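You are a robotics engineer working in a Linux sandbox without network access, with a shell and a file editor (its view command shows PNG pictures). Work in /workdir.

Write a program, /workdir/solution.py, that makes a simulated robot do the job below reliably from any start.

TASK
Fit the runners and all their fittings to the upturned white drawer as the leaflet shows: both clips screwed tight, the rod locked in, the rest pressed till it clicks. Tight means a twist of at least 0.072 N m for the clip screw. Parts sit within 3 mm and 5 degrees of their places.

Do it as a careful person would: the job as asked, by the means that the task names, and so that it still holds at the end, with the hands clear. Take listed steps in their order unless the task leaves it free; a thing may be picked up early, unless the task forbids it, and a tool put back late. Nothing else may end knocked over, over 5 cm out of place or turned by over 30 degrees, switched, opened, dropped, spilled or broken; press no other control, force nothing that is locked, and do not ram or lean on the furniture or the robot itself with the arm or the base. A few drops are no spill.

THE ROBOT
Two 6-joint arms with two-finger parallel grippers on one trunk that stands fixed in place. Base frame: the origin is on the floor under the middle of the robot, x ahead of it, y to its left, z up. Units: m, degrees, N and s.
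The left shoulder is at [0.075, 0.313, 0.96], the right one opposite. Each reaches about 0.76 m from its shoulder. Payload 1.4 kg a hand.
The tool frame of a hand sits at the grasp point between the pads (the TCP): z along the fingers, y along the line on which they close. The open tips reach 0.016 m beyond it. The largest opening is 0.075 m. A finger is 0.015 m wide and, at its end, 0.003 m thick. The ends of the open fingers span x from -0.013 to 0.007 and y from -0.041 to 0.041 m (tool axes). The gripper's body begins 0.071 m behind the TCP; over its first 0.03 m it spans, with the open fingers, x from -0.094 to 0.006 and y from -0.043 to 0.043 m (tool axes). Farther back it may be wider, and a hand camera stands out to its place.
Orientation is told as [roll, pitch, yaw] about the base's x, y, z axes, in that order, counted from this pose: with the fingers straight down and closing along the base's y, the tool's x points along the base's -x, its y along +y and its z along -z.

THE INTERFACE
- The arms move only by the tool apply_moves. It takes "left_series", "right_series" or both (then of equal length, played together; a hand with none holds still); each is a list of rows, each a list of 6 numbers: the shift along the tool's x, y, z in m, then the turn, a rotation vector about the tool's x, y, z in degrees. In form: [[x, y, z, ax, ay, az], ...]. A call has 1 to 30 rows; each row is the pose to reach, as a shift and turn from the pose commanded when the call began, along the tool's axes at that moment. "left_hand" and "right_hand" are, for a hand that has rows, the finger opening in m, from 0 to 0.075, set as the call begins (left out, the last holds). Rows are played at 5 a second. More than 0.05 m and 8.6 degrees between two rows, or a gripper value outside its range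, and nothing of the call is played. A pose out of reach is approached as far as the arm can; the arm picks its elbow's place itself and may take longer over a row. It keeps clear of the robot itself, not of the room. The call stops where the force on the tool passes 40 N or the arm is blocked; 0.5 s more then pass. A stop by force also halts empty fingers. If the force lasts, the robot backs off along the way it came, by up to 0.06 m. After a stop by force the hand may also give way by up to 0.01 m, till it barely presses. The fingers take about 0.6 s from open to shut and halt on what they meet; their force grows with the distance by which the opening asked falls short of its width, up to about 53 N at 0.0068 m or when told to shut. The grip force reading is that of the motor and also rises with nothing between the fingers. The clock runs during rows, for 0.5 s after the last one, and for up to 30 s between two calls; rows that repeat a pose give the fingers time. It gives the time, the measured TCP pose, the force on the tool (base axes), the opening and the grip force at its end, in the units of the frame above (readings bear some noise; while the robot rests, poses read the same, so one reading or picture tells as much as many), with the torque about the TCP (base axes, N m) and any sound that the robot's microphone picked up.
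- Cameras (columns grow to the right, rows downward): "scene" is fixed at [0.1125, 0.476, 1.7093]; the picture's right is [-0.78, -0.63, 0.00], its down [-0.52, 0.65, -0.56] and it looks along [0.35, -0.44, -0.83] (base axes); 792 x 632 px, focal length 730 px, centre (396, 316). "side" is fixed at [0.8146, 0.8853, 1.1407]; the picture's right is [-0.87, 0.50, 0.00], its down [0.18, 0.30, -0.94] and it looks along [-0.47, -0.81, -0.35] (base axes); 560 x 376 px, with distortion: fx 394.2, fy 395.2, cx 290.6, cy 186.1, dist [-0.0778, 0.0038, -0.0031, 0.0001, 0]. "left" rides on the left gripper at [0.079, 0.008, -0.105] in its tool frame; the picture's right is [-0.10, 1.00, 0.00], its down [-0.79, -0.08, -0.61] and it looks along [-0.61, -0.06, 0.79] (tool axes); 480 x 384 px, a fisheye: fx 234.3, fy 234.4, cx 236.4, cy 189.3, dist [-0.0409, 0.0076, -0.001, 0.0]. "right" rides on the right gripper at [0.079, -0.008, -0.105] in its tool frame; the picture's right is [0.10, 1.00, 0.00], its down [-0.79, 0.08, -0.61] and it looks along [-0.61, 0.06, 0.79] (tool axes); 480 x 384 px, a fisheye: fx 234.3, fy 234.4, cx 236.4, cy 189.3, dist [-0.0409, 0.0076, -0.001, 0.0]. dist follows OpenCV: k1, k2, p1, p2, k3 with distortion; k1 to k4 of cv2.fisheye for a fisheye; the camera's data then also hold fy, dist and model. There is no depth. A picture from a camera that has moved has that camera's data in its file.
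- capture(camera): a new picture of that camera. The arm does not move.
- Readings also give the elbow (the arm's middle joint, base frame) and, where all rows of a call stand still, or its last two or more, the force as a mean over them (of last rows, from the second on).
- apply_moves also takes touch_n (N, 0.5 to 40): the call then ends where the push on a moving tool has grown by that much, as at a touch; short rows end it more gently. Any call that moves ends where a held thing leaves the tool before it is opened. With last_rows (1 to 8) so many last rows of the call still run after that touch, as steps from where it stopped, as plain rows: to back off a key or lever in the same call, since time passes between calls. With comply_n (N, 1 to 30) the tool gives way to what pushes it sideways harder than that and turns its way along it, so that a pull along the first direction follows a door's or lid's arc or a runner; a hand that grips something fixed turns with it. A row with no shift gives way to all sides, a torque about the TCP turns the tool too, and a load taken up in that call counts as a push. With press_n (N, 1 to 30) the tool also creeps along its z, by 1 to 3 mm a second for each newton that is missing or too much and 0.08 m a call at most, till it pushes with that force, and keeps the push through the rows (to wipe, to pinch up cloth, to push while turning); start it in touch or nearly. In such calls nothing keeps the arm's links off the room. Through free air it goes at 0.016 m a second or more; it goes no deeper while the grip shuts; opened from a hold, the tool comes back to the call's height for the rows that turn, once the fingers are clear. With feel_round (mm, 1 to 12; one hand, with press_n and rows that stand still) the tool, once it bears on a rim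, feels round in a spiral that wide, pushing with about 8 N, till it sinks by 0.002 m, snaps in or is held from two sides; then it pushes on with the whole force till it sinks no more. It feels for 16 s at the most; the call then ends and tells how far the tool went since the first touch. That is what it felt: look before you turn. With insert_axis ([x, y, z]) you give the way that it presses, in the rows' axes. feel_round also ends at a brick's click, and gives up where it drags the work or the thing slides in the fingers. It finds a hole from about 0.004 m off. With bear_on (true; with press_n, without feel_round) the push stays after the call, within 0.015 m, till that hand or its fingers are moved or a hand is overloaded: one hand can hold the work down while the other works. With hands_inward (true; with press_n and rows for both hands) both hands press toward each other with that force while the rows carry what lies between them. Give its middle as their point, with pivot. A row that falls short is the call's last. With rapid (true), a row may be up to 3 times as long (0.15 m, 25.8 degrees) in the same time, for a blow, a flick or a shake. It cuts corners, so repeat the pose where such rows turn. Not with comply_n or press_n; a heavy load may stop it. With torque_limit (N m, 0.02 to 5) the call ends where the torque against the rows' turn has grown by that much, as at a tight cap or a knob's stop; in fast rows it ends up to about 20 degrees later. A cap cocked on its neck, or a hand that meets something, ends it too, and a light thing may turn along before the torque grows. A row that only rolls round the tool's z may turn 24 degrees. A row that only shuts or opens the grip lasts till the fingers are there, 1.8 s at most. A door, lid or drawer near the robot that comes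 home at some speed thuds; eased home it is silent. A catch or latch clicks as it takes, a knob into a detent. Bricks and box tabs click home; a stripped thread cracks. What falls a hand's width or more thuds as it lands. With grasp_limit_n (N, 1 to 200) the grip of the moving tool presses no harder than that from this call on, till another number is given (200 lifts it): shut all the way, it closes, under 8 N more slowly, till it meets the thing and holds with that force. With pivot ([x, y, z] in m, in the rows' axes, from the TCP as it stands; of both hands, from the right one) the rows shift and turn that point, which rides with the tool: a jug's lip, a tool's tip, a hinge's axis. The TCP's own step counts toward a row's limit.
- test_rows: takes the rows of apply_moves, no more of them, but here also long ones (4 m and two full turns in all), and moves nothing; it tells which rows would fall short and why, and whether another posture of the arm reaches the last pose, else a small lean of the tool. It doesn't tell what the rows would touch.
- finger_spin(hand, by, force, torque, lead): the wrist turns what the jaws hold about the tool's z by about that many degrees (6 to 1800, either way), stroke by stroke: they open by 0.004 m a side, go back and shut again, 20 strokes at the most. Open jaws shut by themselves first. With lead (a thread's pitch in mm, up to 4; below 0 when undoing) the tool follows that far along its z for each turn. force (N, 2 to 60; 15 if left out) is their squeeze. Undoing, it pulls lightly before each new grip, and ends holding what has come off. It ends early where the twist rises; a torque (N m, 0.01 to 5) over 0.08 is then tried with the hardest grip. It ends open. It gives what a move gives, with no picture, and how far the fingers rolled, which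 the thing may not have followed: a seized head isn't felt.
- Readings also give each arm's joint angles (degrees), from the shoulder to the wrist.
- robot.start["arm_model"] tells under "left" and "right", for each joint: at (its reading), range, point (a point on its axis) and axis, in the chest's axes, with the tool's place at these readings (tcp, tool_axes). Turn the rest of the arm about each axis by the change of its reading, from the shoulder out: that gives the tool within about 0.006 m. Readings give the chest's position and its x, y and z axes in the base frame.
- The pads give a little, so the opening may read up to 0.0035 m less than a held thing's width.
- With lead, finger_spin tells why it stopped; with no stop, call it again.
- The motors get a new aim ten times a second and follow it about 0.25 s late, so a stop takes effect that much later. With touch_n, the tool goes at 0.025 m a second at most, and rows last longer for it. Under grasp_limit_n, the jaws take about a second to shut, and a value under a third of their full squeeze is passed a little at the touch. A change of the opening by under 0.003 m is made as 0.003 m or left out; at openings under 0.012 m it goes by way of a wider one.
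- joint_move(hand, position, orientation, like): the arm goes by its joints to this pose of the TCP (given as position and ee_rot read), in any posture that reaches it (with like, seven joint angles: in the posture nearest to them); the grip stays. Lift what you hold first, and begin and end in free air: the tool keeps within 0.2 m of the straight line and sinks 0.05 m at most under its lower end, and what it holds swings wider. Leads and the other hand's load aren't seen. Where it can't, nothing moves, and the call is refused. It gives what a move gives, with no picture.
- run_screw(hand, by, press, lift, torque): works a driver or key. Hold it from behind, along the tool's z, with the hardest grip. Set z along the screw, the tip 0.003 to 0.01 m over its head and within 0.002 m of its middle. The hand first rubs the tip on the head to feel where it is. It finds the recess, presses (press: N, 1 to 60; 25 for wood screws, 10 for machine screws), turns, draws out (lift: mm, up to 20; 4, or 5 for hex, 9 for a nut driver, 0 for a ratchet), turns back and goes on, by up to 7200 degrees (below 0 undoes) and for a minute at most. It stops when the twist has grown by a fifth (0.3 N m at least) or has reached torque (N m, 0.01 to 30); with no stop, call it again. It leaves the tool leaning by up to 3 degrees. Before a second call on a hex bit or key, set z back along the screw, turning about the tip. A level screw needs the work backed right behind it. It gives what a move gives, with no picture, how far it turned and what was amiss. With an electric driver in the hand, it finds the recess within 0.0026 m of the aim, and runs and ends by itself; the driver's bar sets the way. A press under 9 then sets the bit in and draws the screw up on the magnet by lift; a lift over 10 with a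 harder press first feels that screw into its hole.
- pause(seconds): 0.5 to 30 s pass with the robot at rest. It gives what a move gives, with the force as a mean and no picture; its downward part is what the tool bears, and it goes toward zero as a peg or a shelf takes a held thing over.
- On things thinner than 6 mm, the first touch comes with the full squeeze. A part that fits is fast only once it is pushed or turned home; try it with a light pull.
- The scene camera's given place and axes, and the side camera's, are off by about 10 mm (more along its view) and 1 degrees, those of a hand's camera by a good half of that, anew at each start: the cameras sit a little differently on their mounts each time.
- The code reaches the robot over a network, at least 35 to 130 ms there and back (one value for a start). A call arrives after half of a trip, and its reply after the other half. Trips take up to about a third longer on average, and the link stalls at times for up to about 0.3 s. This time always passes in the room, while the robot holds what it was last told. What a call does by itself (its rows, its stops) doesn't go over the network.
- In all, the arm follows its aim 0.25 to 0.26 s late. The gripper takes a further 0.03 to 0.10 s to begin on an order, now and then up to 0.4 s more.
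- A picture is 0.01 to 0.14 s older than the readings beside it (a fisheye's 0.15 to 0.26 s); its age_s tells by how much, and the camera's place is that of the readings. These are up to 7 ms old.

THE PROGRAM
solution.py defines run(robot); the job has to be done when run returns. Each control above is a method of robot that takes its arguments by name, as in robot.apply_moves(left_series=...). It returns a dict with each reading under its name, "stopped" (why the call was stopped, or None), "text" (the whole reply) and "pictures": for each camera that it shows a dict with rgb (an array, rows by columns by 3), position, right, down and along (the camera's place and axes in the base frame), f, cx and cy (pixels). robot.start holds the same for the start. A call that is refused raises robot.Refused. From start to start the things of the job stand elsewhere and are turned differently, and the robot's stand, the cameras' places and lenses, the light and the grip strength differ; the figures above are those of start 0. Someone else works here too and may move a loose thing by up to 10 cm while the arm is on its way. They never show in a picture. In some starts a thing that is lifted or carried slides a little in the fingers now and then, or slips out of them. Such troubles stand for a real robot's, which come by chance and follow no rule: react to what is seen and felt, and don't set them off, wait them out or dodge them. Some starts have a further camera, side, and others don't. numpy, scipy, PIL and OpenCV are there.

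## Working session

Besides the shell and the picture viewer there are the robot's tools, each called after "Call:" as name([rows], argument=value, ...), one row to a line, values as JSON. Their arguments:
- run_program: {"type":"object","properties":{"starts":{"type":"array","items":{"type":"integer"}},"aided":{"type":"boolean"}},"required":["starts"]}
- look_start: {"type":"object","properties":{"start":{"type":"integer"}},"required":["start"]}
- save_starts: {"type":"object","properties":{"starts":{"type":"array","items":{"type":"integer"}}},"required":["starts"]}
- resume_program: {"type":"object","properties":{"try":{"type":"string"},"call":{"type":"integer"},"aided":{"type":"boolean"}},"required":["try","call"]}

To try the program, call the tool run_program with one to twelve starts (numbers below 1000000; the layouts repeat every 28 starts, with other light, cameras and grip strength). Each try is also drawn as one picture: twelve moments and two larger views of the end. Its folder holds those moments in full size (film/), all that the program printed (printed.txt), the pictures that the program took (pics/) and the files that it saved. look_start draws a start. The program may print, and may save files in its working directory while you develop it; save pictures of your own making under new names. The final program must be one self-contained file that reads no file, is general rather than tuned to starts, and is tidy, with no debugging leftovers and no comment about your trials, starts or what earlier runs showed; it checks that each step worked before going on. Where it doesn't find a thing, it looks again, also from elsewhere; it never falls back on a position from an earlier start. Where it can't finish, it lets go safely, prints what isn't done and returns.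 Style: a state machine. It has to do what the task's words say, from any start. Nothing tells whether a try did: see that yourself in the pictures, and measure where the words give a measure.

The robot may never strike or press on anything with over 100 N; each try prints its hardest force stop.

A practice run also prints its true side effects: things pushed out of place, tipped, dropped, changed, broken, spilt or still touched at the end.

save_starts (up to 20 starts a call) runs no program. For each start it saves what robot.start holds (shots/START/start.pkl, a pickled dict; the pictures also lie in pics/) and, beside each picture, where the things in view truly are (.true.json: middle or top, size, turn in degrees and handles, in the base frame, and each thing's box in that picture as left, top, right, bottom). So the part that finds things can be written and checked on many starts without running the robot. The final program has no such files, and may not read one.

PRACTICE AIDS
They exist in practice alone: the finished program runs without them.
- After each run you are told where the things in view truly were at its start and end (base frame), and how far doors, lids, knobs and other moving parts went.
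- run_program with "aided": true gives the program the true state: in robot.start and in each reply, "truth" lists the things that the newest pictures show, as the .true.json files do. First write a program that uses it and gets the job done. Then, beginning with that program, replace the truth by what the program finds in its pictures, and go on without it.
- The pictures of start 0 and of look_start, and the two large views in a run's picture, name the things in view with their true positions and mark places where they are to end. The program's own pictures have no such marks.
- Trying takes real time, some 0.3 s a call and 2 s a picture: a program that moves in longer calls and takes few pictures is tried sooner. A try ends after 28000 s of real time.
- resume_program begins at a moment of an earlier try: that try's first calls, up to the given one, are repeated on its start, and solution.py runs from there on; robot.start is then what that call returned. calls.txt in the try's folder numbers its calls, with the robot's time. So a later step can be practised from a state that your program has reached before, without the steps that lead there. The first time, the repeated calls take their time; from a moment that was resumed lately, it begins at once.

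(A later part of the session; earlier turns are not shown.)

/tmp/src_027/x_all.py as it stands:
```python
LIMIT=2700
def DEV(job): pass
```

```bash
cd /workdir && cat src/e_arm.py src/x_run.py src/x_dev.py src/x_all.py
```

```text
# ---------------------------------------------------------------- one arm

PLAY = np.radians([0.35, 1.2, 0.9, 0.7, 0.55, 0.6])
SHAKE = vec(1, -1, 1, -1, 1, 1)
SHOULDER, WRIST_JOINTS = np.eye(6)[1], vec(0, 0, 0, 1, 1, 1)
SWINGS = (1.9, -1.45, 0.9)
USUAL_BIAS = np.radians([0.03, 0.1, 0.2, 0, 0, 0.08])
FLOOR = LOW + vec(0.02, 0.02, 0.33, 0.02, 0.02, 0.02)
TRUNK = Shape([box('hand', -50, 166, -440, 440, 790, 857)], 100)


def play_at(q):
    """How far each joint's command leads it before friction lets it move; the shoulder's play grows with its load."""
    return PLAY * (1 + SHOULDER * max(2.4 * levers(q[None])[0, 1] - 0.75, -0.1))


class Calibration:
    """Learns the true tool pose, in the board frame, for the joint angles that are read.

    The state holds the base's pose, joint offsets, the tool's offset, backlash, sag and a local remainder.
    """

    SPREAD = np.r_[[0.025, 0.025, 0.012], np.radians([1, 1, 2]), np.radians([0.6, 1.0, 1.0, 3.5, 2.0, 1.5]), [0.003, 0.003, 0.005],
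                   np.radians([1.0] * 3), np.radians([0.08] * 6), np.radians([0, 1.5, 1.5, 4.0, 2.0, 0])]
    USUAL = np.r_[np.zeros(14), 0.005, np.zeros(3), np.radians([0.22, 0.08, 0.03, 0.08, 0.13, 0.08, 0, 2.0, -1.0, 5.0, 2.5, 0])]
    LOCAL = np.r_[[0.0006] * 3, np.radians([0.12] * 3)]

    def __init__(self, hand, board):
        self.hand, self.start, self.pivot = hand, inv(board), vec(0, 0.2 * SIGN[hand], 0.1)
        self.x = np.r_[self.USUAL, np.zeros(6)]
        self.P = np.diag(np.r_[self.SPREAD, self.LOCAL] ** 2)
        self.last, self.base = None, self.start

    def _kept(self, q):
        return 0.0 if self.last is None else math.exp(-norm(q - self.last) / 0.5)

    def _bent(self, q, lag=0.0):
        return q + self.x[6:12] + self.x[18:24] * np.tanh(lag / PLAY) + self.x[24:30] * levers(q)

    def _features(self, q, lag):
        T, none = self.true(q, lag), np.zeros((3, 3))
        J, R = np.kron(np.eye(2), self.base[:3, :3]) @ jacobian(self.hand, self._bent(q[None], lag)[0]), T[:3, :3]
        lever = np.cross(np.eye(3), T[:3, 3] - self.pivot).T
        return np.hstack([np.r_[np.eye(3), none], np.r_[lever, np.eye(3)], J, np.r_[R, none], np.r_[none, R],
                          J * np.tanh(lag / PLAY), J * levers(q[None])])

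    def excess(self, q, lag, goal):
        """How far the joints truly stand from where they would at the readings goal."""
        return (self._bent(q[None], lag) - self._bent(goal[None]))[0]

    def doubt(self, q):
        F = self._features(q, 0.0)
        return F @ self.P[:-6, :-6] @ F.T + np.diag(self.LOCAL ** 2)

    def true_many(self, q, lag=0.0):
        R, p = forward_many(self.hand, self._bent(q, lag))
        return self.base[:3, :3] @ R @ exp3(self.x[15:18]), apply(self.base, p + R @ self.x[12:15])

    def true(self, q, lag=0.0):
        (R,), (p,) = self.true_many(q[None], lag)
        return nudge(self._kept(q) * self.x[-6:], p) @ pose(R, p)

    def joints_many(self, R, p):
        """Joint angles, and their room, at which the tool truly has these many poses."""
        back = inv(self.base)
        R = back[:3, :3] @ R @ exp3(-self.x[15:18])
        q = bent = solve_many(self.hand, R, apply(back, p) - R @ self.x[12:15])
        for _ in range(3):
            q = q + bent - self._bent(q)
        return q, np.where(bent[:, 2] > FORE_BEND + 0.05, room_of(self.hand, q), -10)

    def joints(self, T):
        q = self.joints_many(T[None, :3, :3], T[None, :3, 3])[0][0]
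        T = nudge(-self._kept(q) * self.x[-6:], T[:3, 3]) @ T
        return self.joints_many(T[None, :3, :3], T[None, :3, 3])[0][0]

    def learn(self, q, lag, T, before, after):
        """Takes in a tool pose T that was fitted under the covariance before and came out with the covariance after."""
        kept, expected = self._kept(q), self.true(q, lag)
        fade = np.r_[np.ones(len(self.x) - 6), [kept] * 6]
        self.x, self.P, self.last = self.x * fade, self.P * np.outer(fade, fade), q
        self.P[-6:, -6:] += np.diag(self.LOCAL ** 2 * (1.03 - kept ** 2))
        H, miss = np.c_[self._features(q, lag), np.eye(6)], offset_of(T @ inv(expected), expected[:3, 3])
        if miss @ np.linalg.solve(before, miss) > 20:
            self.P[:2, :2] += 0.5 * np.outer(miss[:2], miss[:2])
            self.P[-6:, -6:] += 0.25 * np.outer(miss, miss)
        news = np.linalg.inv(after) - np.linalg.inv(before)
        gain = self.P @ H.T @ np.linalg.inv(np.eye(6) + news @ H @ self.P @ H.T)
        self.x, self.P = self.x + gain @ np.linalg.solve(after, miss), self.P - gain @ news @ H @ self.P
        self.base = nudge(self.x[:6], self.pivot) @ self.start

    def follow(self, M, doubt):
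        """Takes in that the board has slid by M, give or take the doubt."""
        self.start = self.base = inv(M) @ self.base
        self.x[:6], self.last = 0, None
        self.P[(0, 1, 5), (0, 1, 5)] += (doubt * vec(1, 1, 2)) ** 2


class Arm:
    """Moves one hand. Its joints are soft springs with friction, so fine moves shake them loose."""

    def __init__(self, robot, hand, board):
        self.robot, self.hand, self.side = robot, hand, SIGN[hand]
        self.gripper, self.calibration = Gripper(hand), Calibration(hand, board)
        self.mount = self.gripper.camera
        self.opening, self.heard, self.bias, self.adrift = WIDEST, [], USUAL_BIAS, False
        self.burden, self.burden_at = 0.0, np.zeros(3)
        self.rest, self.shunned = solve(hand, pose(turn(EY, -25) @ DOWN, (0.32, 0.44 * self.side, 1.04))), []
        self.take(robot.start)
        self.command = self.read

    def take(self, reply):
        self.reply, self.read = reply, read_pose(self.hand, reply)
        self.q = solve(self.hand, self.read)
        self.listen(reply)
        self.width, self.squeeze = reply[self.hand + '_grip_width'], reply[self.hand + '_grasp_force']
        self.force = np.array(reply.get(self.hand + '_mean force', reply[self.hand + '_ft_force']))

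    def listen(self, reply):
        self.heard += re.findall('snap|click|pop|crack|thud', str(reply.get('heard', '')))

    def lag(self):
        return np.clip(self.q - solve(self.hand, self.command), -2 * PLAY, 2 * PLAY)

    def pose(self):
        return self.calibration.true(self.q, self.lag())

    def joints_for(self, T):
        return self.calibration.joints(T)

    def play(self, path, opening=None, **options):
        """Commands these joint angles in turn, one a row; tells whether all were played."""
        poses = []
        for q in path:
            T, before = forward(self.hand, np.clip(q, FLOOR, HIGH - 0.02)), poses[-1] if poses else self.command
            shift, swing = gap(before, T)
            n = int(max(shift / 0.048, swing / 8.3) / (3 if options.get('rapid') else 1)) + 1
            poses += [blend(before, T, (i + 1) / n) for i in range(n)]
        if opening is not None:
            self.opening = options[self.hand + '_hand'] = float(np.clip(opening, 0, WIDEST))
        for first in range(0, len(poses), 30):
            rows = [self.command] + poses[first:first + 30]
            self.take(self.robot.apply_moves(**{self.hand + '_series': rows_of(rows[0], rows[1:])}, **options))
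            self.command = rows[-1]
            remarks = ' '.join(str(value) for name, value in self.reply.items() if 'out of reach' in name)
            short = re.search(r'row (\d+).*?short by (\d+\.?\d*)', remarks)
            if self.reply['stopped']:
                self.command = self.read
            elif short:
                aimed, before = rows[int(short[1])], rows[int(short[1]) - 1]
                self.command = blend(aimed, before, min(float(short[2]) / (gap(aimed, before)[0] + 1e-9), 1))
            if self.reply['stopped'] or short:
                self.adrift = True
                return False
        return True

    def hold(self, rows=1, opening=None, **options):
        return self.play([solve(self.hand, self.command)] * rows, opening, **options)

    def flex(self, q, force, point):
        """How far the joints give under a force at a point of the tool."""
        lever = forward(self.hand, q)[:3, :3] @ point
        return jacobian(self.hand, q).T @ np.r_[force, np.cross(lever, force)] / SPRING

    def aim(self, q):
        """The command under which the arm, with what it carries, rests at these joint angles."""
        return q - self.bias - self.flex(q, -self.burden * EZ, self.burden_at)

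    def led(self, path):
        """Rows along these joint angles in which each joint's command leads it by its friction's play."""
        return [self.aim(q) + play_at(q) * np.clip((q - before) / 0.003, -1, 1) for before, q in zip([self.q] + path, path)]

    def glide(self, goals, opening=None):
        """Goes through these joint angles, straight in joint space."""
        path, q = [], self.q
        for goal in goals:
            middle = [forward(self.hand, q + (goal - q) * s) for s in (0, 0.5, 1)]
            shift, swing = np.add(gap(*middle[:2]), gap(*middle[1:]))
            n = int(max(shift / 0.04, swing / 7.5, np.abs(goal - q).max() / 0.2)) + 1
            path += [q + (goal - q) * (i + 1) / n for i in range(n)]
            q = goal
        path = self.led(path)
        done = self.play(path + path[-1:] * 2, opening)
        self.adrift |= np.abs((self.q - q) / play_at(q)).max() > 3
        return done

    @staticmethod
    def shaken(centres, sizes, joints=1):
        """Rows that swing the joints about these centres, by so many times their friction's play."""
        return [q + joints * SHAKE * np.sign(size) * (play + (abs(size) - 1) * PLAY ** 2 / play)
                for q, size, play in zip(centres, sizes, map(play_at, centres)) for _ in (0, 1)]

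    def through(self, poses, size=1.25):
        """Rows that lead through these true poses, swinging so that friction doesn't bend the way."""
        return self.shaken([self.aim(self.joints_for(T)) for T in poses], size * (-1.0) ** np.arange(len(poses), 0, -1))

    def settle(self, T, by=(), opening=None, first=(), **options):
        """Comes to rest at the true pose T in free air, by way of some poses."""
        q = self.aim(self.joints_for(T))
        return self.play(list(first) + self.through(by) + self.shaken([q] * 3, SWINGS) + [q], opening, **options)

    def anchor(self, T):
        """Finds what the arm is commanded after a stop, from where it comes to rest when it is sent to T in free air."""
        rests = 0
        for _ in range(8):
            if self.settle(T):
                resting = forward(self.hand, self.aim(self.q))
                rests = 1 + rests * (gap(resting, self.command)[0] < 0.007)
                note('anchor', off(resting, self.command))
                self.command = blend(self.command, resting, 1 / rests)
                self.adrift = rests < 3
                if not self.adrift:
                    break
        return not self.adrift

    def adapt(self, T, gain):
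        """Learns from where the arm has come to rest, sent to T, what its command is off by."""
        miss = np.clip(self.q - self.joints_for(T), -0.5 * PLAY, 0.5 * PLAY)
        self.bias = self.bias + gain * (miss + 0.5 * (USUAL_BIAS - self.bias))

    def trimming(self, goal, point, free):
        """What the free joints must add to the goal to bring the tool's point there while the others stay where they stuck,
        and by how much the point misses if the shoulder alone moves."""
        J, excess = jacobian(self.hand, goal), self.calibration.excess(self.q, self.lag(), goal)
        J[:3] += np.cross(J[3:].T, forward(self.hand, goal)[:3, :3] @ point).T
        J *= vec(1, 1, 0.3 + 0.7 * free[1], 0.02, 0.02, 0.05)[:, None]
        miss = J @ excess
        return np.linalg.lstsq(J * free, -J @ (excess * (1 - free)), rcond=1e-6)[0], norm(miss - J[:, 1] * miss[2] / J[2, 1])

    def trim(self, T):
        """Brings the fingertips to where they are at the pose T by the wrist alone."""
        goal = self.joints_for(T)
        q = np.where(WRIST_JOINTS, self.aim(goal) + self.trimming(goal, TIP * EZ, WRIST_JOINTS)[0], solve(self.hand, self.command))
        return self.play(self.shaken([q] * 3, SWINGS, WRIST_JOINTS) + [q])

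    def land(self, T, point, force, by=()):
        """Shakes the hand to rest just over the pose T, lowers it by the shoulder alone and bears on lightly at the point."""
        goal, point = self.joints_for(T), apply(inv(T), point)
        lower = SHOULDER / -jacobian(self.hand, goal)[2, 1]
        over, down = self.aim(goal) - 0.0035 * lower, 0.0045 * lower + SHOULDER * play_at(goal)
        if not self.play(self.through(by) + self.shaken([over] * 3, SWINGS) + [over]):
            return False
        change, miss = self.trimming(goal, point, WRIST_JOINTS + SHOULDER)
        rows, down = [], down + change * SHOULDER
        if miss > 0.0006:
            over = over + change * WRIST_JOINTS
            rows = self.shaken([over] * 3, SWINGS, WRIST_JOINTS)
        load, wrist = self.flex(goal, -force * EZ, point), WRIST_JOINTS * SHAKE * PLAY
        bearing = [over + down + share * load + swing * wrist for share, swing in ((0.6, 1), (1, 1), (1, -1), (1, -1), (1, 0))]
        return self.play(rows + [over + 0.6 * down, over + down] + bearing)

    def miss(self, T):
        return apply(self.pose(), TIP * EZ) - apply(T, TIP * EZ)

    def pushing(self, T, force, point):
        """The command that makes the tool, held at T, push with this force through this point."""
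        q = self.joints_for(T)
        return self.aim(q) + self.flex(q, force, apply(inv(T), point))

    def view(self):
        reply = self.robot.capture(camera=self.hand)
        self.listen(reply)
        view = View(reply['pictures'][self.hand])
        view.T = self.pose() @ self.mount
        view.own, view.others = self.gripper.bodies(self.width, inv(self.mount)), [Body(TRUNK, self.calibration.base)]
        return view

    def find_mount(self, picture):
        """Takes the camera's true place on the gripper from the outlines of the fingers; tells how well they fit."""
        view, bodies = View(picture), self.gripper.bodies(self.width)
        view.T = self.gripper.camera
        eye, prior = view.T[:3, 3], stiffness((0.004, 0.004, 0.009), 0.45, view.T[:3, :3])
        fit = max((Fit([view], bodies, [], eye, prior, start, (6, 4, 2.5, 1.5, 1.5)) for start in best_moves(view, bodies, eye, prior)),
                  key=lambda fit: fit.score)
        self.mount = inv(fit.M) @ view.T
        return fit.score

def fmt(a):
    if isinstance(a,(float,np.floating)): return f'{a:.4g}'
    if isinstance(a,np.ndarray): return '['+' '.join(f'{x:.1f}' for x in a.ravel())+']'
    if isinstance(a,(tuple,list)): return '('+' '.join(map(fmt,a))+')'
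    return str(a)
SPY=None
def note(*a): log(f'{SPY.t:5.0f} '+' '.join(map(fmt,a)))
def truths():
    B=inv(BOARD);return [dict(t,centre=apply(B,t['centre'])) for t in SPY.truth]
def truth_of(job,part,near):
    if not SPY.truth or BOARD is None: return None
    L=[t for t in truths() if NAMES[part.kind.name] in t['name']]
    if not L: return None
    t=min(L,key=lambda t:norm(t['centre']-near))
    return t if norm(t['centre']-near)<0.12 else None
def told(job,part,near):
    t=truth_of(job,part,near)
    return '' if t is None else 'TRUE'+fmt((t['centre']*1e3,t['yaw'],t['tilt']))
def told_off(job,part,T):
    c=part.body(T).centre();t=truth_of(job,part,c)
    return f'tilt {between(T[:3,2],EZ):.0f}'+('' if t is None else f"/{t['tilt']} ERR"+fmt((c-t['centre'])*1e3))
def note_board(job,M):
    global BOARD
    if BOARD is not None:
        SPY.capture(camera='scene');A,B=[],[]
        for p in job.scene.parts:
            if p.state in('slot','home'):
                c=p.body().centre();guess=apply(BOARD0@inv(job.scene.table.T),c)
                L=[t['centre'] for t in SPY.truth if NAMES[p.kind.name] in t['name'] and norm(t['centre']-guess)<0.03]
                if len(L)==1: A.append(c[:2]);B.append(L[0][:2])
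        if len(A)>2:
            A,B=np.array(A),np.array(B);a,b=A-A.mean(0),B-B.mean(0);R=turn(EZ,math.degrees(math.atan2((a[:,0]*b[:,1]-a[:,1]*b[:,0]).sum(),(a*b).sum())))
            BOARD=pose(R,np.r_[B.mean(0)-R[:2,:2]@A.mean(0),.72])
    ends=lambda T:vec(*[apply(T,HANDLE_Y*s*EY)[0] for s in(1,-1)],T[1,3])*1e3
    note('moved',ends(inv(job.scene.table.T)),'' if BOARD is None else ('TRUE',ends(inv(BOARD0)@BOARD)),'corr',off(M,np.eye(4)))
VIEWS=open('views.pk','wb')
def note_view(job,view,expected):
    SPY.pics+=1
    d=keep(view,hand=job.arm.hand,n=SPY.pics,call=SPY.n,tool=view.tool,held=job.held,part=job.part and job.part.name,parts=[(p.state,p.T) for p in job.scene.parts],q=job.arm.q,mount=job.arm.mount,base=job.arm.calibration.base,table=job.scene.table.T);del d['rgb']
    pickle.dump(d,VIEWS);VIEWS.flush();note(f'  view {SPY.pics} #{SPY.n}',round(view.score,2),off(view.tool,expected))
def att(T): return f"lean{between(T[:3,2],-EZ):.0f}{'c' if T[2,0]<-0.05 else 'f'} cz{T[2,1]:.1f}"
def note_part(job): note('==',job.part.name,job.part.state,job.part.tries,f'#{SPY.n}',job.part.body().centre()*1e3,f'tilt {between(job.part.T[:3,2],EZ):.0f}')
def note_take(job,t):
    if t is None: return note('take NONE')
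    G=inv(t.held);note(f'take {t.plan.arm.hand[0].upper()} {t.strain:.1f}/{t.cost:.1f} w{t.width*1e3:.0f} o{t.opening*1e3:.0f}',att(t.tool),'tip',apply(G,(0,0,TIP))*1e3,'c',G[:3,1],'ROUGH'*t.rough)
def note_leave(job,L): note('leave',L and (L[1],att(L[0]@inv(job.held)),L[0][:3,3]*1e3,f'tilt {between(L[0][:3,2],EZ):.0f}'))
def run(robot):
    global SPY,BOARD,BOARD0
    SPY=robot=Spy(robot);BOARD=BOARD0=true_board(robot) if robot.start.get('truth') else None
    scene=Scene();board=find_board(robot.start['pictures'],scene);note('board',board[:3,3]*1e3)
    job=Job(robot,scene,board);DEV(job);state,troubles=job.choose,0;skipped=[];late=False
    while troubles<25:
        if state is None: break
        if state==job.restore:
            p=next((p for p in job.order if p.state!='home'),None)
            if p is not None and p.tries>MOST_TRIES and robot.t<LIMIT:
                skipped.append(p);note('GIVE UP',p.name)
                job.order=[o for o in job.order if o is not p and not(o.kind.host==p.kind.name and p.hand in(o.hand,'left' if o.kind.name=='rod' else ''))];state=job.choose
        if robot.t>LIMIT and job.held is None and state==job.choose and not late:
            note('TIME');late=True;skipped+=job.order;job.order=[];job.unsurveyed=[]
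        if robot.t>LIMIT+400: break
        try: state=state()
        except Exception as e:
            note('TROUBLE',state.__name__,repr(e)[:100],traceback.format_exc()[-700:] if not isinstance(e,Trouble) else [f.name for f in traceback.extract_tb(e.__traceback__)][1:-1]);state=job.recover;troubles+=1+4*(not isinstance(e,Trouble))
    job.finish();note('END',stamp(robot))
    print('left:',[p.name for p in skipped+job.order if p.state!='home'],'troubles',troubles,stamp(robot)[:40])

import pickle,os,time,traceback,resource
np.set_printoptions(precision=2,suppress=True,linewidth=200)
LOG=open('log.txt','w',buffering=1)
def log(*a): print(*a,file=LOG)
NAMES={'clip':'locking clip','screw':'clip screw','wheel':'height wheel','lever':'release lever','runner':'runner','damper':'soft close damper','buffer':'end buffer','bearing':'rod bearing','rod':'pinion rod','lock':'rod lock'}
def true_board(robot):
    t=[t for t in robot.start['truth'] if t['name']=='right runner'][0]['centre']
    return pose(None,(t[0],t[1]+0.212,0.72))
class Spy:
    def __init__(s,robot): s.r=robot;s.start=robot.start;s.Refused=robot.Refused;s.n=0;s.pics=0;s.real={};s.t0=time.time();s.truth=robot.start.get('truth');s.t=0
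    def __getattr__(s,name):
        def call(**k):
            t0=time.time();r=getattr(s.r,name)(**k);s.real[name]=s.real.get(name,0)+time.time()-t0;s.n+=1;s.t=r.get('t',s.t)
            if r.get('truth'): s.truth=r['truth']
            extra={a:b for a,b in r.items() if a not in('text','pictures','truth','t','taken','stops so far','head pan, tilt') and not a.startswith(('left_','right_','chest')) and 'joints allow' not in a and b}
            if extra: log(f'   #{s.n} t={s.t:.0f}',name,extra)
            return r
        return call
def told(robot,board,part,near):
    L=[t for t in robot.truth if NAMES[part.kind.name] in t['name']]
    if not L: return None
    t=min(L,key=lambda t:norm(t['centre']-board[:3,3]-near))
    return ((t['centre']-board[:3,3])*1e3).round(0),t['yaw'],t['tilt'],((np.array(t['foot_top_z'])-.72)*1e3).round(0)
def off(A,B): return np.r_[(A-B)[:3,3]*1e3,np.degrees(log3(A[:3,:3]@B[:3,:3].T))]
def stamp(robot): return f"sim {robot.t:.0f} calls {robot.n} real {time.time()-robot.t0:.0f} cpu {time.process_time():.0f} rss {resource.getrusage(0).ru_maxrss//1024} "+' '.join(f'{k} {v:.0f}' for k,v in robot.real.items())
def keep(view,**more):
    return dict(rgb=view.rgb.astype(np.uint8),T=view.T.copy(),focal=view.focal,middle=view.middle,dist=view.dist,model=view.model,own=[b.T for b in view.own],score=getattr(view,'score',0),**more)
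START=int(os.getcwd().split('start')[1]) if 'start' in os.getcwd() else 0
LIMIT=3500
def DEV(job): pass
```

```bash
cd /workdir && cat src/h_grasp.py
```

```text
# ---------------------------------------------------------------- ways to hold a part

GRIP_POINT = vec(1, 0, 7) * MM
TAKING_GAPS = ((7, 7, 0.0), (4.5, 4.5, 0.4), (2.7, 2.7, 1.3), (1.2, 6, 2.2), (6, 1.2, 2.2))
LEAVING_GAPS = ((3.5, 3.5, 0.0), (1.7, 1.7, 0.8))
TIGHTNESS = vec(np.inf, 4.0, 1.8, 0.7, 0.0)
REGRASP = 5.0
SLANTS = attitudes(range(0, 66, 5), 10)
STAGES = [(-0.09, 0.3), (-0.11, 0.23), (-0.03, 0.23), (0.0, 0.31), (-0.03, 0.02), (0.07, 0.25), (-0.1, 0.34), (0.04, 0.03),
          (-0.04, 0.495), (0.04, 0.5), (-0.1, 0.52), (-0.01, 0.545)]


def pad_lines():
    """Places on and round a pad in mm: x, z, how far the pad recedes there, and 1 on its rim, 2 inside, 0 beside it."""
    profile, rows = np.array(FINGER)[::-1], []
    for z in (12.7, 10.6, 8.6, 6.6, 4.5, 2, -1, -5, -11, -19, -30, -44, -60):
        near, far, recess = (np.interp(z, profile[:, 0], profile[:, k]) for k in (1, 2, 3))
        for x in np.linspace(far + 0.3, near - 0.3, 2 + int((near - far) / (2.6 if z > -3 else 9))):
            rows.append([x, z, recess, 0 if z > 11 else 1 + (-3 < z < 9 and far + 1.5 < x < near - 1.5)])
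        rows += [[x, z, recess, 0] for x in (far - 2, near + 2)]
    return np.array(rows, np.float32)


PAD = pad_lines()


def extents(solids, points, axis):
    """Where lines through the points, along an axis of the solids' frame, first enter and last leave them."""
    low, high = np.full(len(points), np.inf), np.full(len(points), -np.inf)
    for s in solids:
        across = np.delete(np.arange(3), axis)
        at = np.flatnonzero(((points >= s.V.min(0)) & (points <= s.V.max(0)))[:, across].all(1))
        slope = np.where(np.abs(s.N[:, axis]) < 1e-6, 1e-6, s.N[:, axis])
        t = -(points[at][:, across] @ s.N[:, across].T + s.D) / slope
        enter, leave = t[:, slope < 0].max(1), t[:, slope > 0].min(1)
        at, enter, leave = at[enter < leave], enter[enter < leave], leave[enter < leave]
        low[at], high[at] = np.minimum(low[at], enter), np.maximum(high[at], leave)
    return low, high


class Grips:
    """Tool poses in a part's frame that hold it, with the width held, the width to pass over and a cost."""

    def __init__(self, R, p, width, span, cost, attitude):
        self.R, self.p, self.width, self.span, self.cost, self.attitude = R, p, width, span, cost, attitude

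    def __len__(self):
        return len(self.p)

    @staticmethod
    def single(held, width):
        G = inv(held)
        return Grips(G[None, :3, :3], G[None, :3, 3], vec(width), vec(width), vec(0), np.zeros(1, int))

    @staticmethod
    def of(part):
        solids = [s for s in part.shape.solids if not s.flat]
        main = np.vstack([s.V for s in solids[:3 if part.kind.name == 'bearing' else 1]])
        low, high = np.maximum(main.min(0), -0.078), np.minimum(main.max(0), 0.078)
        if part.kind.name == 'damper':
            solids = solids[:-1]
        elif part.kind.name == 'screw':
            low[2] = -0.006
        steps = [np.linspace(a + MM, b - MM, 7 if b - a > 0.012 else 5) for a, b in zip(low, high)]
        along = None if part.axis is None else int(part.axis.argmax())
        found = []
        for axis in range(3) if along is None else (1, along):
            u, v = np.delete(np.arange(3), axis)
            spots = np.array([a * np.eye(3)[u] + b * np.eye(3)[v] for a in steps[u] for b in steps[v]])
            for sign in (1, -1)[:1 if axis == 1 and len(part.twins) > 1 else 2]:
                for swing in range(0, 1 if axis == along else 360, 10):
                    y = sign * np.eye(3)[axis]
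                    z = turn(y, swing) @ np.eye(3)[u]
                    found.append(Grips._tried(part, solids, np.c_[np.cross(y, z), y, z], spots, axis, len(found)))
        return Grips(*map(np.concatenate, zip(*found)))

    @staticmethod
    def _tried(part, solids, R, spots, axis, attitude):
        p = spots - R @ GRIP_POINT
        lines = p[:, None] + (PAD[:, :2] * MM) @ R[:, ::2].T
        low, high = (e.reshape(len(p), -1) for e in extents(solids, lines.reshape(-1, 3), axis))
        low, high, on, inner = low + PAD[:, 2] * MM, high - PAD[:, 2] * MM, PAD[:, 3] > 0, PAD[:, 3] > 1
        bottom, top = np.minimum(low[:, on].min(1), 1), np.maximum(high[:, on].max(1), -1)
        both = (low < bottom[:, None] + 0.4 * MM) & (high > top[:, None] - 0.4 * MM)
        middle, count = (top + bottom) / 2, (both & inner).sum(1)
        span = 2 * np.maximum(high.max(1) - middle, middle - low.min(1))
        p[:, axis] += middle
        palm = (part.shape.points[::4] - p[:, None]) @ R
        clear = ~((palm[..., 2] < -0.06) & (palm[..., 0] > -0.1) & (palm[..., 0] < 0.11)).any(1)
        keep = np.flatnonzero((count > 1) & (span < WIDEST - 0.004) & (top - bottom > 0.003) & clear)
        touch = both[keep] & on
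        centre = touch @ PAD[:, :2] / touch.sum(1, keepdims=True)
        spread = np.sqrt((touch * ((PAD[:, :2] - centre[:, None]) ** 2).sum(2)).sum(1) / touch.sum(1))
        depth = TIP / MM - np.where(touch, PAD[:, 1], 99).min(1)
        lever = np.linalg.norm(np.delete(spots[keep] - part.balance, axis, 1), axis=1) / (0.6 * part.shape.radius + 0.004)
        cost = 2.5 / spread + 8 / depth ** 2 + 1.5 * (np.abs(centre[:, 0] - 1) / 6) ** 3 + 0.6 * lever ** 2 - 0.7
        return np.repeat(R[None], len(keep), 0), p[keep], (top - bottom)[keep], span[keep], cost, np.full(len(keep), attitude)


def rate(arm, space, R, p, width, span, gaps, rise=0.0):
    """The cost of standing at each tool pose with the fingers round a part, and the number of the best gaps."""
    cost, choice = np.full(len(p), np.inf), np.zeros(len(p), int)
    at = np.flatnonzero(R[:, 2, 2] < -0.3)
    if len(at):
        q, room = arm.calibration.joints_many(R[at], p[at])
        at, q, room = at[room > 2], q[room > 2], room[room > 2]
    if len(at) and rise:
        room = np.minimum(room, arm.calibration.joints_many(R[at], p[at] + rise * EZ)[1])
        at, q, room = at[room > 2], q[room > 2], room[room > 2]
    if not len(at):
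        return cost, choice
    shut = space.clearance(arm.hand, R[at], p[at], q, width[at])
    for k, (a, b, price) in enumerate(gaps):
        i = np.flatnonzero((cost[at] > price + TIGHTNESS[shut]) & (span[at] + (a + b) * MM < WIDEST))
        if len(i):
            j = at[i]
            level = space.clearance(arm.hand, R[j], p[j] + R[j, :, 1] * (a - b) * MM / 2, q[i], span[j] + (a + b) * MM)
            total = price + TIGHTNESS[np.minimum(level, shut[i])]
            choice[j[total < cost[j]]] = k
            cost[j] = np.minimum(cost[j], total)
    cost[at] += np.maximum(6 / room - 0.4, 0) + 1.5 * R[at, 2, 1] ** 2
    return cost, choice


def pinches(points, middle, radius, R):
    """Places at which the tool, turned by R, pinches a body of these points: turns, places, widths, spans and costs."""
    up = approach(pose(R))
    across = np.cross(R[:, 1], up)
    sides = np.linspace(*np.clip(np.percentile((points - middle) @ across, (15, 85)), -0.06, 0.06), 5)
    p = np.array([middle + s * across + h * up for s in sides for h in (-0.007, -0.0045, -0.002, 0, 0.002)]) - R @ GRIP_POINT
    x, y, z = ((points @ R)[None] - (p @ R)[:, None]).astype(np.float32).transpose(2, 0, 1)
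    depth = TIP - z
    inside = np.minimum(np.minimum(depth, 0.0068 - x), 0.75 * (x + 0.003 + 0.9 * depth))
    (low, high), (first, last), (inner, outer) = ((np.where(m, y, 1).min(1), np.where(m, y, -1).max(1))
                                                  for m in (inside > 0, inside > -0.002, (inside > 0) & (depth > 0.003)))
    keep = (outer - inner > 0.004) & (high - low < 0.06)
    ends = [(inside > 0) & (np.abs(y - end[:, None]) < 0.0008) for end in (low, high)]
    a, b = (np.c_[(x * m).sum(1), (z * m).sum(1)] / np.maximum(m.sum(1), 1)[:, None] for m in ends)
    width, centre = np.maximum(high - low, MM), (high + low) / 2
    lever = np.linalg.norm(((middle - p) @ R)[:, ::2] - (a + b) / 2, axis=1) / (0.6 * radius + 0.004)
    slant = np.linalg.norm(a - b, axis=1) / width
    cost = 3 * slant ** 2 + ((width - outer + inner) / 0.002) ** 2 + 1.5 * lever ** 2
    keep &= cost < 6
    span = 2 * np.maximum(last - centre, centre - first)
    return np.repeat(R[None], keep.sum(), 0), (p + np.outer(centre, R[:, 1]))[keep], width[keep], span[keep], cost[keep]


def placed(grips, R, p):
    """The grips' tool poses for a part at each of these poses, and the number of the grip in each."""
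    return (R[:, None] @ grips.R).reshape(-1, 3, 3), (grips.p @ R.transpose(0, 2, 1) + p[:, None]).reshape(-1, 3), \
        np.tile(np.arange(len(grips)), len(R))


def turned(R, p, turns, pivots):
    return turns @ R, pivots + (turns @ (p - pivots)[..., None])[..., 0]


def approach(T):
    """The way up from a grip that keeps the pads sliding along the part."""
    return unit(EZ - T[2, 1] * T[:3, 1])


class Plan:
    """Chooses grips that bring a part home, by way of laying it down and taking it anew where one grip won't do."""

    def __init__(self, arm, part, space, owner=None):
        """With owner, the plan of the hand on the part's side, that hand goes on from where this one lays the part down."""
        if part.grips is None:
            part.grips = Grips.of(part)
        self.arm, self.part, self.space, self.grips, self.owner = arm, part, space, part.grips, owner
        self.onward = np.mean([self.at_seat(self.grips, lift).min(0) for lift in (0, -0.0006)], 0)
        self.stages = self.values = None

    def at_seat(self, grips, lift):
        """The cost of bringing the part home with each grip, for each of its turns that look the same."""
        part = self.part
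        at = part.seat[:3, 3] + (part.kind.stands + lift) * EZ
        R, p, g = placed(grips, part.seat[:3, :3] @ part.twins, np.tile(at, (len(part.twins), 1)))
        cost = rate(self.arm, self.space, R, p, grips.width[g], grips.span[g], LEAVING_GAPS, part.kind.depth + 0.006)[0]
        at = np.flatnonzero(np.isfinite(cost))
        if len(at):
            pegs = ((part.pegs - grips.p[g[at]])[:, None] @ grips.R[g[at]])[:, 0]
            pushing = loaded(self.arm.hand, self.arm.calibration.joints_many(R[at], p[at])[0], pegs, -part.kind.push * EZ)
            cost[at] += np.clip(5 - room_of(self.arm.hand, pushing), 0, 30)
        overhang = np.linalg.norm((R @ (WRIST - GRIP_POINT))[:, :2], axis=1)
        aside = np.linalg.norm((grips.p + grips.R @ GRIP_POINT - part.pegs)[g, :2], axis=1) / (0.012 + 0.1 * part.shape.radius)
        return (cost + 3 * (1 + R[:, 2, 2]) + 5 * overhang + 0.6 * np.minimum(aside, 1.5) ** 2).reshape(len(part.twins), -1)

    def _stances(self, grips, down, tilted):
        """Tool poses for the part lying on the plane z = 0, or held a little short of that; their costs, grips and turns."""
        part = self.part
        turns = facing(down) @ part.twins
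        R, p, g = placed(grips, turns, -turns @ part.balance)
        twin = np.repeat(np.arange(len(turns)), len(grips))
        keep = (R[:, 2, 2] < -0.15) & (np.abs(R[:, 2, 1]) < (0.96 if part.axis is None or len(grips) == 1 else 0.3))
        R, p, g, twin = R[keep], p[keep], g[keep], twin[keep]
        lean = np.cross(R[:, :, 2], -EZ) + 1e-9
        axes, tilts = lean / np.linalg.norm(lean, axis=1, keepdims=True), np.radians(np.arange(0, 36, 3))
        up = (np.cos(tilts)[:, None, None] * EZ + np.sin(tilts)[:, None, None] * np.cross(EZ, axes))[:, :, None] @ turns[twin]
        rising = np.diff(-(up[:, :, 0].astype(np.float32) @ (part.hull - part.balance).T.astype(np.float32)).min(2), axis=0) > 0
        safe = np.maximum(3 * rising.cumprod(0).sum(0) - 9, 0) if tilted else 0 * g
        lean = Rotation.from_rotvec(axes * np.radians(tilted * safe)[:, None]).as_matrix() if len(R) else R
        R, p = turned(R, p, lean, 0 * p)
        p[:, 2] += 0.0015 * tilted - ((lean @ turns[twin])[:, 2] @ (part.hull - part.balance).T).min(1)
        sides = SKIN[:, 3] * R[:, 2, 1:2] * (grips.span[g, None] / 2 + 0.003)
        heights = (R[:, 2] @ SKIN[:, :3].T * MM + p[:, 2:] + sides) / MM
        level = sum((heights > np.take(HEADROOM, k + SKIN[:, 4].astype(int))).all(1) for k in range(4))
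        keep = level > 0
        return R[keep], p[keep], TIGHTNESS[level[keep]] + tilted * (0.5 + safe[keep] / 20), g[keep], twin[keep]

    def _on_stages(self, grips, rest, gaps, tilted):
        """For each stage of this rest and each grip: the cost of standing there, and the tool poses that were judged."""
        stages = [s for s in self.stages if s[0] == rest]
        R, p, flat, g, twin = self._stances(grips, self.part.rests[rest][0], tilted)
        costs = np.full((len(stages), len(grips)), np.inf)
        if not len(p) or not stages:
            return costs, []
        order = np.argsort(flat + 0.3 * grips.cost[g])
        _, first, member = np.unique((twin * 1000 + grips.attitude[g])[order], return_index=True, return_inverse=True)
        first, member = order[first], member[np.argsort(order)]
        frames = np.array([s[1] for s in stages])
        Rs, ps, _ = placed(Grips(R[first], p[first], *[None] * 4), frames[:, :3, :3], frames[:, :3, 3])
        each = np.tile(g[first], len(stages))
        cost = rate(self.arm, self.space, Rs, ps, grips.width[each], grips.span[each], gaps, 0.02)[0].reshape(len(stages), -1)
        cost = cost[:, member] + flat - np.minimum(flat[first][member], cost[:, member])
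        np.minimum.at(costs, (np.arange(len(stages))[:, None], g), cost)
        return costs, [frame @ pose(R[i], p[i]) for frame, i in zip(frames, cost.argmin(1))]

    def _places(self, side):
        """The middles of the stages on one side: on the drawer, on the board and on the table."""
        return [apply(self.space.table, vec(x, y * side, 0)) if y > 0.43 else vec(x, y * side, (BOARD_TOP if y > 0.15 else FLOOR_TOP) * MM)
                for x, y in STAGES]

    def _find_stages(self):
        """Flat free places where the part can lie: the rest, a frame on the ground and the part's pose."""
        part, space, self.stages, places = self.part, self.space, [], 0
        for at in self._places(part.side):
            before = len(self.stages)
            if places == 4 or abs(at[1]) < 0.15 and list(PAINTS)[main_paint(part)] in ('ivory', 'steel', 'grey'):
                continue
            for rest, (down, margin) in enumerate(part.rests):
                for yaw in range(0, 360 * (margin > 9), 30):
                    frame, R = pose(turn(EZ, yaw), at), facing(down)
                    T = frame @ pose(R, -R @ part.balance - EZ * (R[2] @ (part.hull - part.balance).T).min())
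                    points = apply(T, part.shape.points[::5])
                    if np.abs(space.height(points, 5) - HEADROOM[5] * MM - at[2]).max() < 0.002:
                        self.stages.append((rest, frame, T))
            places += len(self.stages) > before
        self.stages.sort(key=lambda s: s[0])

    def widen(self):
        """Works out what it costs to get home from each stage, and with each grip by way of a stage."""
        if self.stages is not None:
            return
        if self.owner:
            self.owner.widen()
            self.stages, self.values = self.owner.stages, self.owner.values
        else:
            self._find_stages()
            self.values = np.zeros(0)
        if not self.stages:
            return
        rests = range(len(self.part.rests))
        lay = np.min([np.vstack([self._on_stages(self.grips, rest, LEAVING_GAPS[:1], tilted)[0] for rest in rests])
                      for tilted in (0, 1)], 0)
        if self.owner:
            self.onward = np.minimum(self.onward, (lay + self.values[:, None]).min(0))
            return
        take = np.vstack([self._on_stages(self.grips, rest, TAKING_GAPS[1:2], 0)[0] for rest in rests]) + self.grips.cost
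        risk = np.array([REGRASP + 25 / self.part.rests[s[0]][1] for s in self.stages])
        for _ in range(4):
            self.values = (take + self.onward).min(1) + risk
            self.onward = np.minimum(self.onward, (lay + self.values[:, None]).min(0))

    def _as_it_lies(self):
        """What it costs to get home from a stage on which the part lies as it does now."""
        part = self.part
        rest = np.argmax([(part.twins @ down @ part.T[2, :3] * -1).max() + (margin > 9) for down, margin in part.rests])
        return min([value for value, stage in zip(self.values, self.stages) if stage[0] == rest] + [30])

    def _best(self, R, p, width, span, cost, failed):
        """Of these tool poses round the part: the number, the open hand's pose, the opening and the cost of the best, or None."""
        if not len(p):
            return None
        more, choice = rate(self.arm, self.space, R, p, width, span, TAKING_GAPS, 0.02)
        cost = cost + more + 1.0 * (1 + R[:, 2, 2])
        for T in failed:
            cost += 4 * np.exp((np.sum(R * T[:3, :3], (1, 2)) - 3) / 0.15)
        for i in np.argsort(cost)[:min(np.isfinite(cost).sum(), 60)]:
            a, b, _ = TAKING_GAPS[choice[i]]
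            tool, opening = pose(R[i], p[i] + R[i, :, 1] * (a - b) * MM / 2), span[i] + (a + b) * MM
            if self.open_above(tool, opening):
                return i, tool, opening, cost[i]
        return None

    def _gripping(self, failed):
        """The best of the grips that hold the part squarely."""
        part, grips, twins = self.part, self.grips, self.part.twins
        R, p, g = placed(grips, part.T[:3, :3] @ twins, np.tile(part.T[:3, 3], (len(twins), 1)))
        at = np.flatnonzero((R[:, 2, 2] < -0.3) & np.isfinite(self.onward[g]))
        g = g[at]
        found = self._best(R[at], p[at], grips.width[g], grips.span[g], grips.cost[g] + self.onward[g], failed)
        if found is None:
            return None
        i, tool, opening, cost = found
        lying = part.T @ pose(twins[at[i] // len(grips)])
        held = inv(pose(grips.R[g[i]], grips.p[g[i]]))
        return Take(self, tool, opening, grips.width[g[i]], held, lying, cost - self.onward[g[i]], cost, False)

    def _snatching(self, failed):
        """The best way to pinch the part anyhow, only to carry it to where it can be gripped squarely."""
        part, R = self.part, SLANTS[np.abs(SLANTS[:, 2, 1]) < 0.5]
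        points = apply(part.T, part.shape.points[::1 + len(part.shape.points) // 350]).astype(np.float32)
        middle = apply(part.T, part.balance)
        nearest = points[np.linalg.norm(points - self.arm.calibration.base[:3, 3] - shoulder(self.arm.hand), axis=1).argmin()]
        R = R[self.arm.calibration.joints_many(R, (middle + nearest) / 2 - R @ GRIP_POINT)[1] > 1]
        R = R[np.argsort(2 * R[:, 2, 1] ** 2 + R[:, 2, 2] + np.random.default_rng(len(failed)).uniform(0, 1.5, len(R)))[:900]]
        found = [pinches(points, middle, part.shape.radius, attitude) for attitude in R]
        if not found:
            return None
        R, p, width, span, cost = map(np.concatenate, zip(*found))
        found = self._best(R, p, width, span, cost + 2.5, failed)
        if found is None:
            return None
        i, tool, opening, cost = found
        return Take(self, tool, opening, width[i], inv(pose(R[i], p[i])) @ part.T, part.T, cost, cost + self._as_it_lies() + 1.5, True)

    def open_above(self, T, opening):
        p = T[:3, 3] + np.outer((0.004, 0.01, 0.018, 0.026), approach(T))
        R = np.repeat(T[None, :3, :3], len(p), 0)
        q, room = self.arm.calibration.joints_many(R, p)
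        return room.min() > 0.5 and self.space.clearance(self.arm.hand, R, p, q, opening, 1).all()

    def take(self, failed=()):
        """The best way to take the part from where it lies, or None; failed lists tool poses that didn't work."""
        best = self._gripping(failed)
        if best is None or best.cost > REGRASP + 3:
            self.widen()
            best = self._gripping(failed)
        if self.part.state == 'loose' and (best is None or best.cost > REGRASP + 3 and best.strain > 2.5):
            best = cheapest([best, self._snatching(failed)])
        return best

    def leave(self, held, width, home=True):
        """Where the held part is to go: its pose, and whether that is its seat."""
        grip, part = Grips.single(held, width), self.part
        direct = np.min([self.at_seat(grip, lift)[:, 0] + lift / 0.001 for lift in (0, 0.0015)], 0) + (0 if home else np.inf)
        options = [(direct.min() - 2, part.seat @ pose(part.twins[direct.argmin()]), True)]
        if direct.min() > REGRASP + 3:
            self.widen()
            for rest in range(len(part.rests)):
                values = np.minimum(self.values[[s[0] == rest for s in self.stages]], 40)
                for tilted in (0, 0.5, 1):
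                    costs, tools = self._on_stages(grip, rest, LEAVING_GAPS, tilted)
                    options += [(cost + value, tool @ held, False) for cost, value, tool in zip(costs[:, 0], values, tools)]
        best = min(options, key=lambda option: option[0])
        return best[1:] if np.isfinite(best[0]) else (self._anyhow(held, width), False)

    def _anyhow(self, held, width):
        """The pose in which the part comes nearest to a stage, however it then falls."""
        turns, corners = SLANTS[SLANTS[:, 2, 2] < -0.7][::3], apply(held, self.part.hull)
        lowest = (turns[:, 2] @ corners.T).min(1)
        bottom = np.minimum(lowest, skin_at(turns, 0 * turns[:, 0], width + 0.007)[..., 2].min(1) - 0.0015)
        offsets = -(turns @ corners.mean(0)) * vec(1, 1, 0) - np.outer(bottom, EZ)
        places = [place * vec(1, 1, 0) for place in self._places(self.arm.side)]
        p = np.vstack([offsets + place + self.space.height(place, 7) * EZ - HEADROOM[7] * MM * EZ for place in places])
        R, widths = np.tile(turns, (len(places), 1, 1)), np.full(len(p), width)
        cost = np.minimum(rate(self.arm, self.space, R, p, widths, widths, LEAVING_GAPS, 0.02)[0], 50)
        drop = p[:, 2] + np.tile(lowest, len(places)) - np.repeat([self.space.height(place) for place in places], len(turns))
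        best = np.argmin(cost + drop / 0.002 + R[:, 2, 2])
        return pose(R[best], p[best]) @ held


class Take:
    """A planned grip: the tool's pose and opening, the width held, the part's pose in the hand and where it lies,
    the cost of the grip alone (strain) and with all that follows, and whether it is a mere pinch."""

    def __init__(self, plan, tool, opening, width, held, lying, strain, cost, rough):
        self.plan, self.tool, self.opening, self.width, self.held = plan, tool, opening, width, held
        self.lying, self.strain, self.cost, self.rough = lying, strain, cost, rough


def cheapest(takes):
    return min(filter(None, takes), key=lambda take: take.cost, default=None)


# ---------------------------------------------------------------- bringing a part into reach

HOOK_ATTITUDES = attitudes(range(30, 66, 5), 8)
HANDLES = {'left': ((-60, 60), 0.022, 0.02), 'right': ((-80, -50, -20, 10, 35, 60, 85), 0.0185, 0.046)}
DRAG_LIFT = 11


def slide(hand, distance):
    """The board's motion when this hand's end goes so far away from the robot and the other end stays."""
    return nudge(np.r_[0, 0, 0, 0, 0, -SIGN[hand] * distance / (HANDLE_Y + 0.43)], -0.43 * SIGN[hand] * EY)


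def handle(arm, space, distance):
    """The tool's pose on the rod's cradle or on the driver's rails for dragging the board so far, or None.
    The hand leans the way that it pulls, as its wrist is weak across."""
    places, depth, width = HANDLES[arm.hand]
    way, best = np.sign(distance), (np.inf, None)
    for lean in range(5, 46, 5):
        R = np.repeat([turn(EY, way * lean) @ DOWN], len(places), 0)
        lowest = skin_at(R[:1], np.zeros((1, 3)), 0.0, SKIN[:TIP_SKIN])[..., 2].min()
        p = np.array([[x * MM - R[0, 0] @ GRIP_POINT, HANDLE_Y * arm.side, depth - lowest] for x in places])
        q, room = arm.calibration.joints_many(R, p)
        for shift in (0, distance):
            moved, reaching = arm.calibration.joints_many(R, p + shift * EX)
            pulling = loaded(arm.hand, moved, GRIP_POINT, DRAG_LIFT * EZ + 12 * way * EX)
            room = np.minimum(room, np.minimum(reaching, room_of(arm.hand, pulling) + 2))
        level = space.clearance(arm.hand, R, p + MM * EZ, q, width + 0.012)
        cost = abs(lean - 32 + 8 * way) / 8 + TIGHTNESS[level] + np.where(room > 0.5, np.clip(7 - room, 0, None), np.inf)
        if cost.min() < best[0]:
            best = cost.min(), pose(R[0], p[cost.argmin()])
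    return best[1]


def hook(arm, part, space, crowded, length):
    """Tool poses that draw the part toward the shoulder, with the shut fingertips behind it; crowded is the space with the part."""
    middle = apply(part.T, part.balance) * vec(1, 1, 0)
    way = unit((apply(arm.calibration.base, shoulder(arm.hand)) - middle) * vec(1, 1, 0))
    across, top = np.cross(EZ, way), crowded.height(middle + np.outer(np.arange(-0.01, 0.01, MM), way)).max()
    R = HOOK_ATTITUDES[HOOK_ATTITUDES[:, :, 2] @ way < -0.4]
    skin = skin_at(R, 0 * R[:, 0], 0.0, SKIN[SKIN[:, 4] < 2])
    tips = skin[np.arange(len(R)), skin[..., 2].argmin(1)]
    best, steps = (np.inf, []), np.arange(0, length + 0.01, 0.005)
    for height in np.arange(0.002, max(top - 0.0045, 0.0021), 0.003):
        below = skin[..., 2] - tips[:, 2:] < max(top - height, 0.004)
        low, high = np.where(below, skin @ across, 1).min(1), np.where(below, skin @ across, -1).max(1)
        starts = middle + np.outer(height - tips[:, 2], EZ) - np.outer(tips @ way, way) - np.outer((low + high) / 2, across)
        at = np.arange(len(R))
        for behind in np.arange(0.004, part.shape.radius + 0.05, 0.002):
            p = starts[at] - behind * way
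            q, room = arm.calibration.joints_many(R[at], p) if len(at) else (None, at)
            if not (room > 2).any():
                break
            at, p, q, room = (a[room > 2] for a in (at, p, q, room))
            free = crowded.clearance(arm.hand, R[at], p, q, 0.0, 3) > 2
            cost = 3 * (1 + R[at, 2, 2]) + 4 * (height / top) ** 2 + 6 / room - (high - low)[at] / 0.02
            for i in np.flatnonzero(free)[np.argsort(cost[free])][:5]:
                Rs, ps = np.repeat(R[None, at[i]], len(steps), 0), p[i] + np.outer(steps, way)
                qs, rooms = arm.calibration.joints_many(Rs, ps)
                count = np.cumprod((rooms > 2) & (space.clearance(arm.hand, Rs, ps, qs, 0.0, 2) > 1)).sum()
                total = cost[i] + 4 * (1 - count / len(steps))
                if count > 3 and total < best[0]:
                    best = total, [pose(Rs[0], place) for place in ps[:count]]
            at = at[~free]
    return best[1]
```

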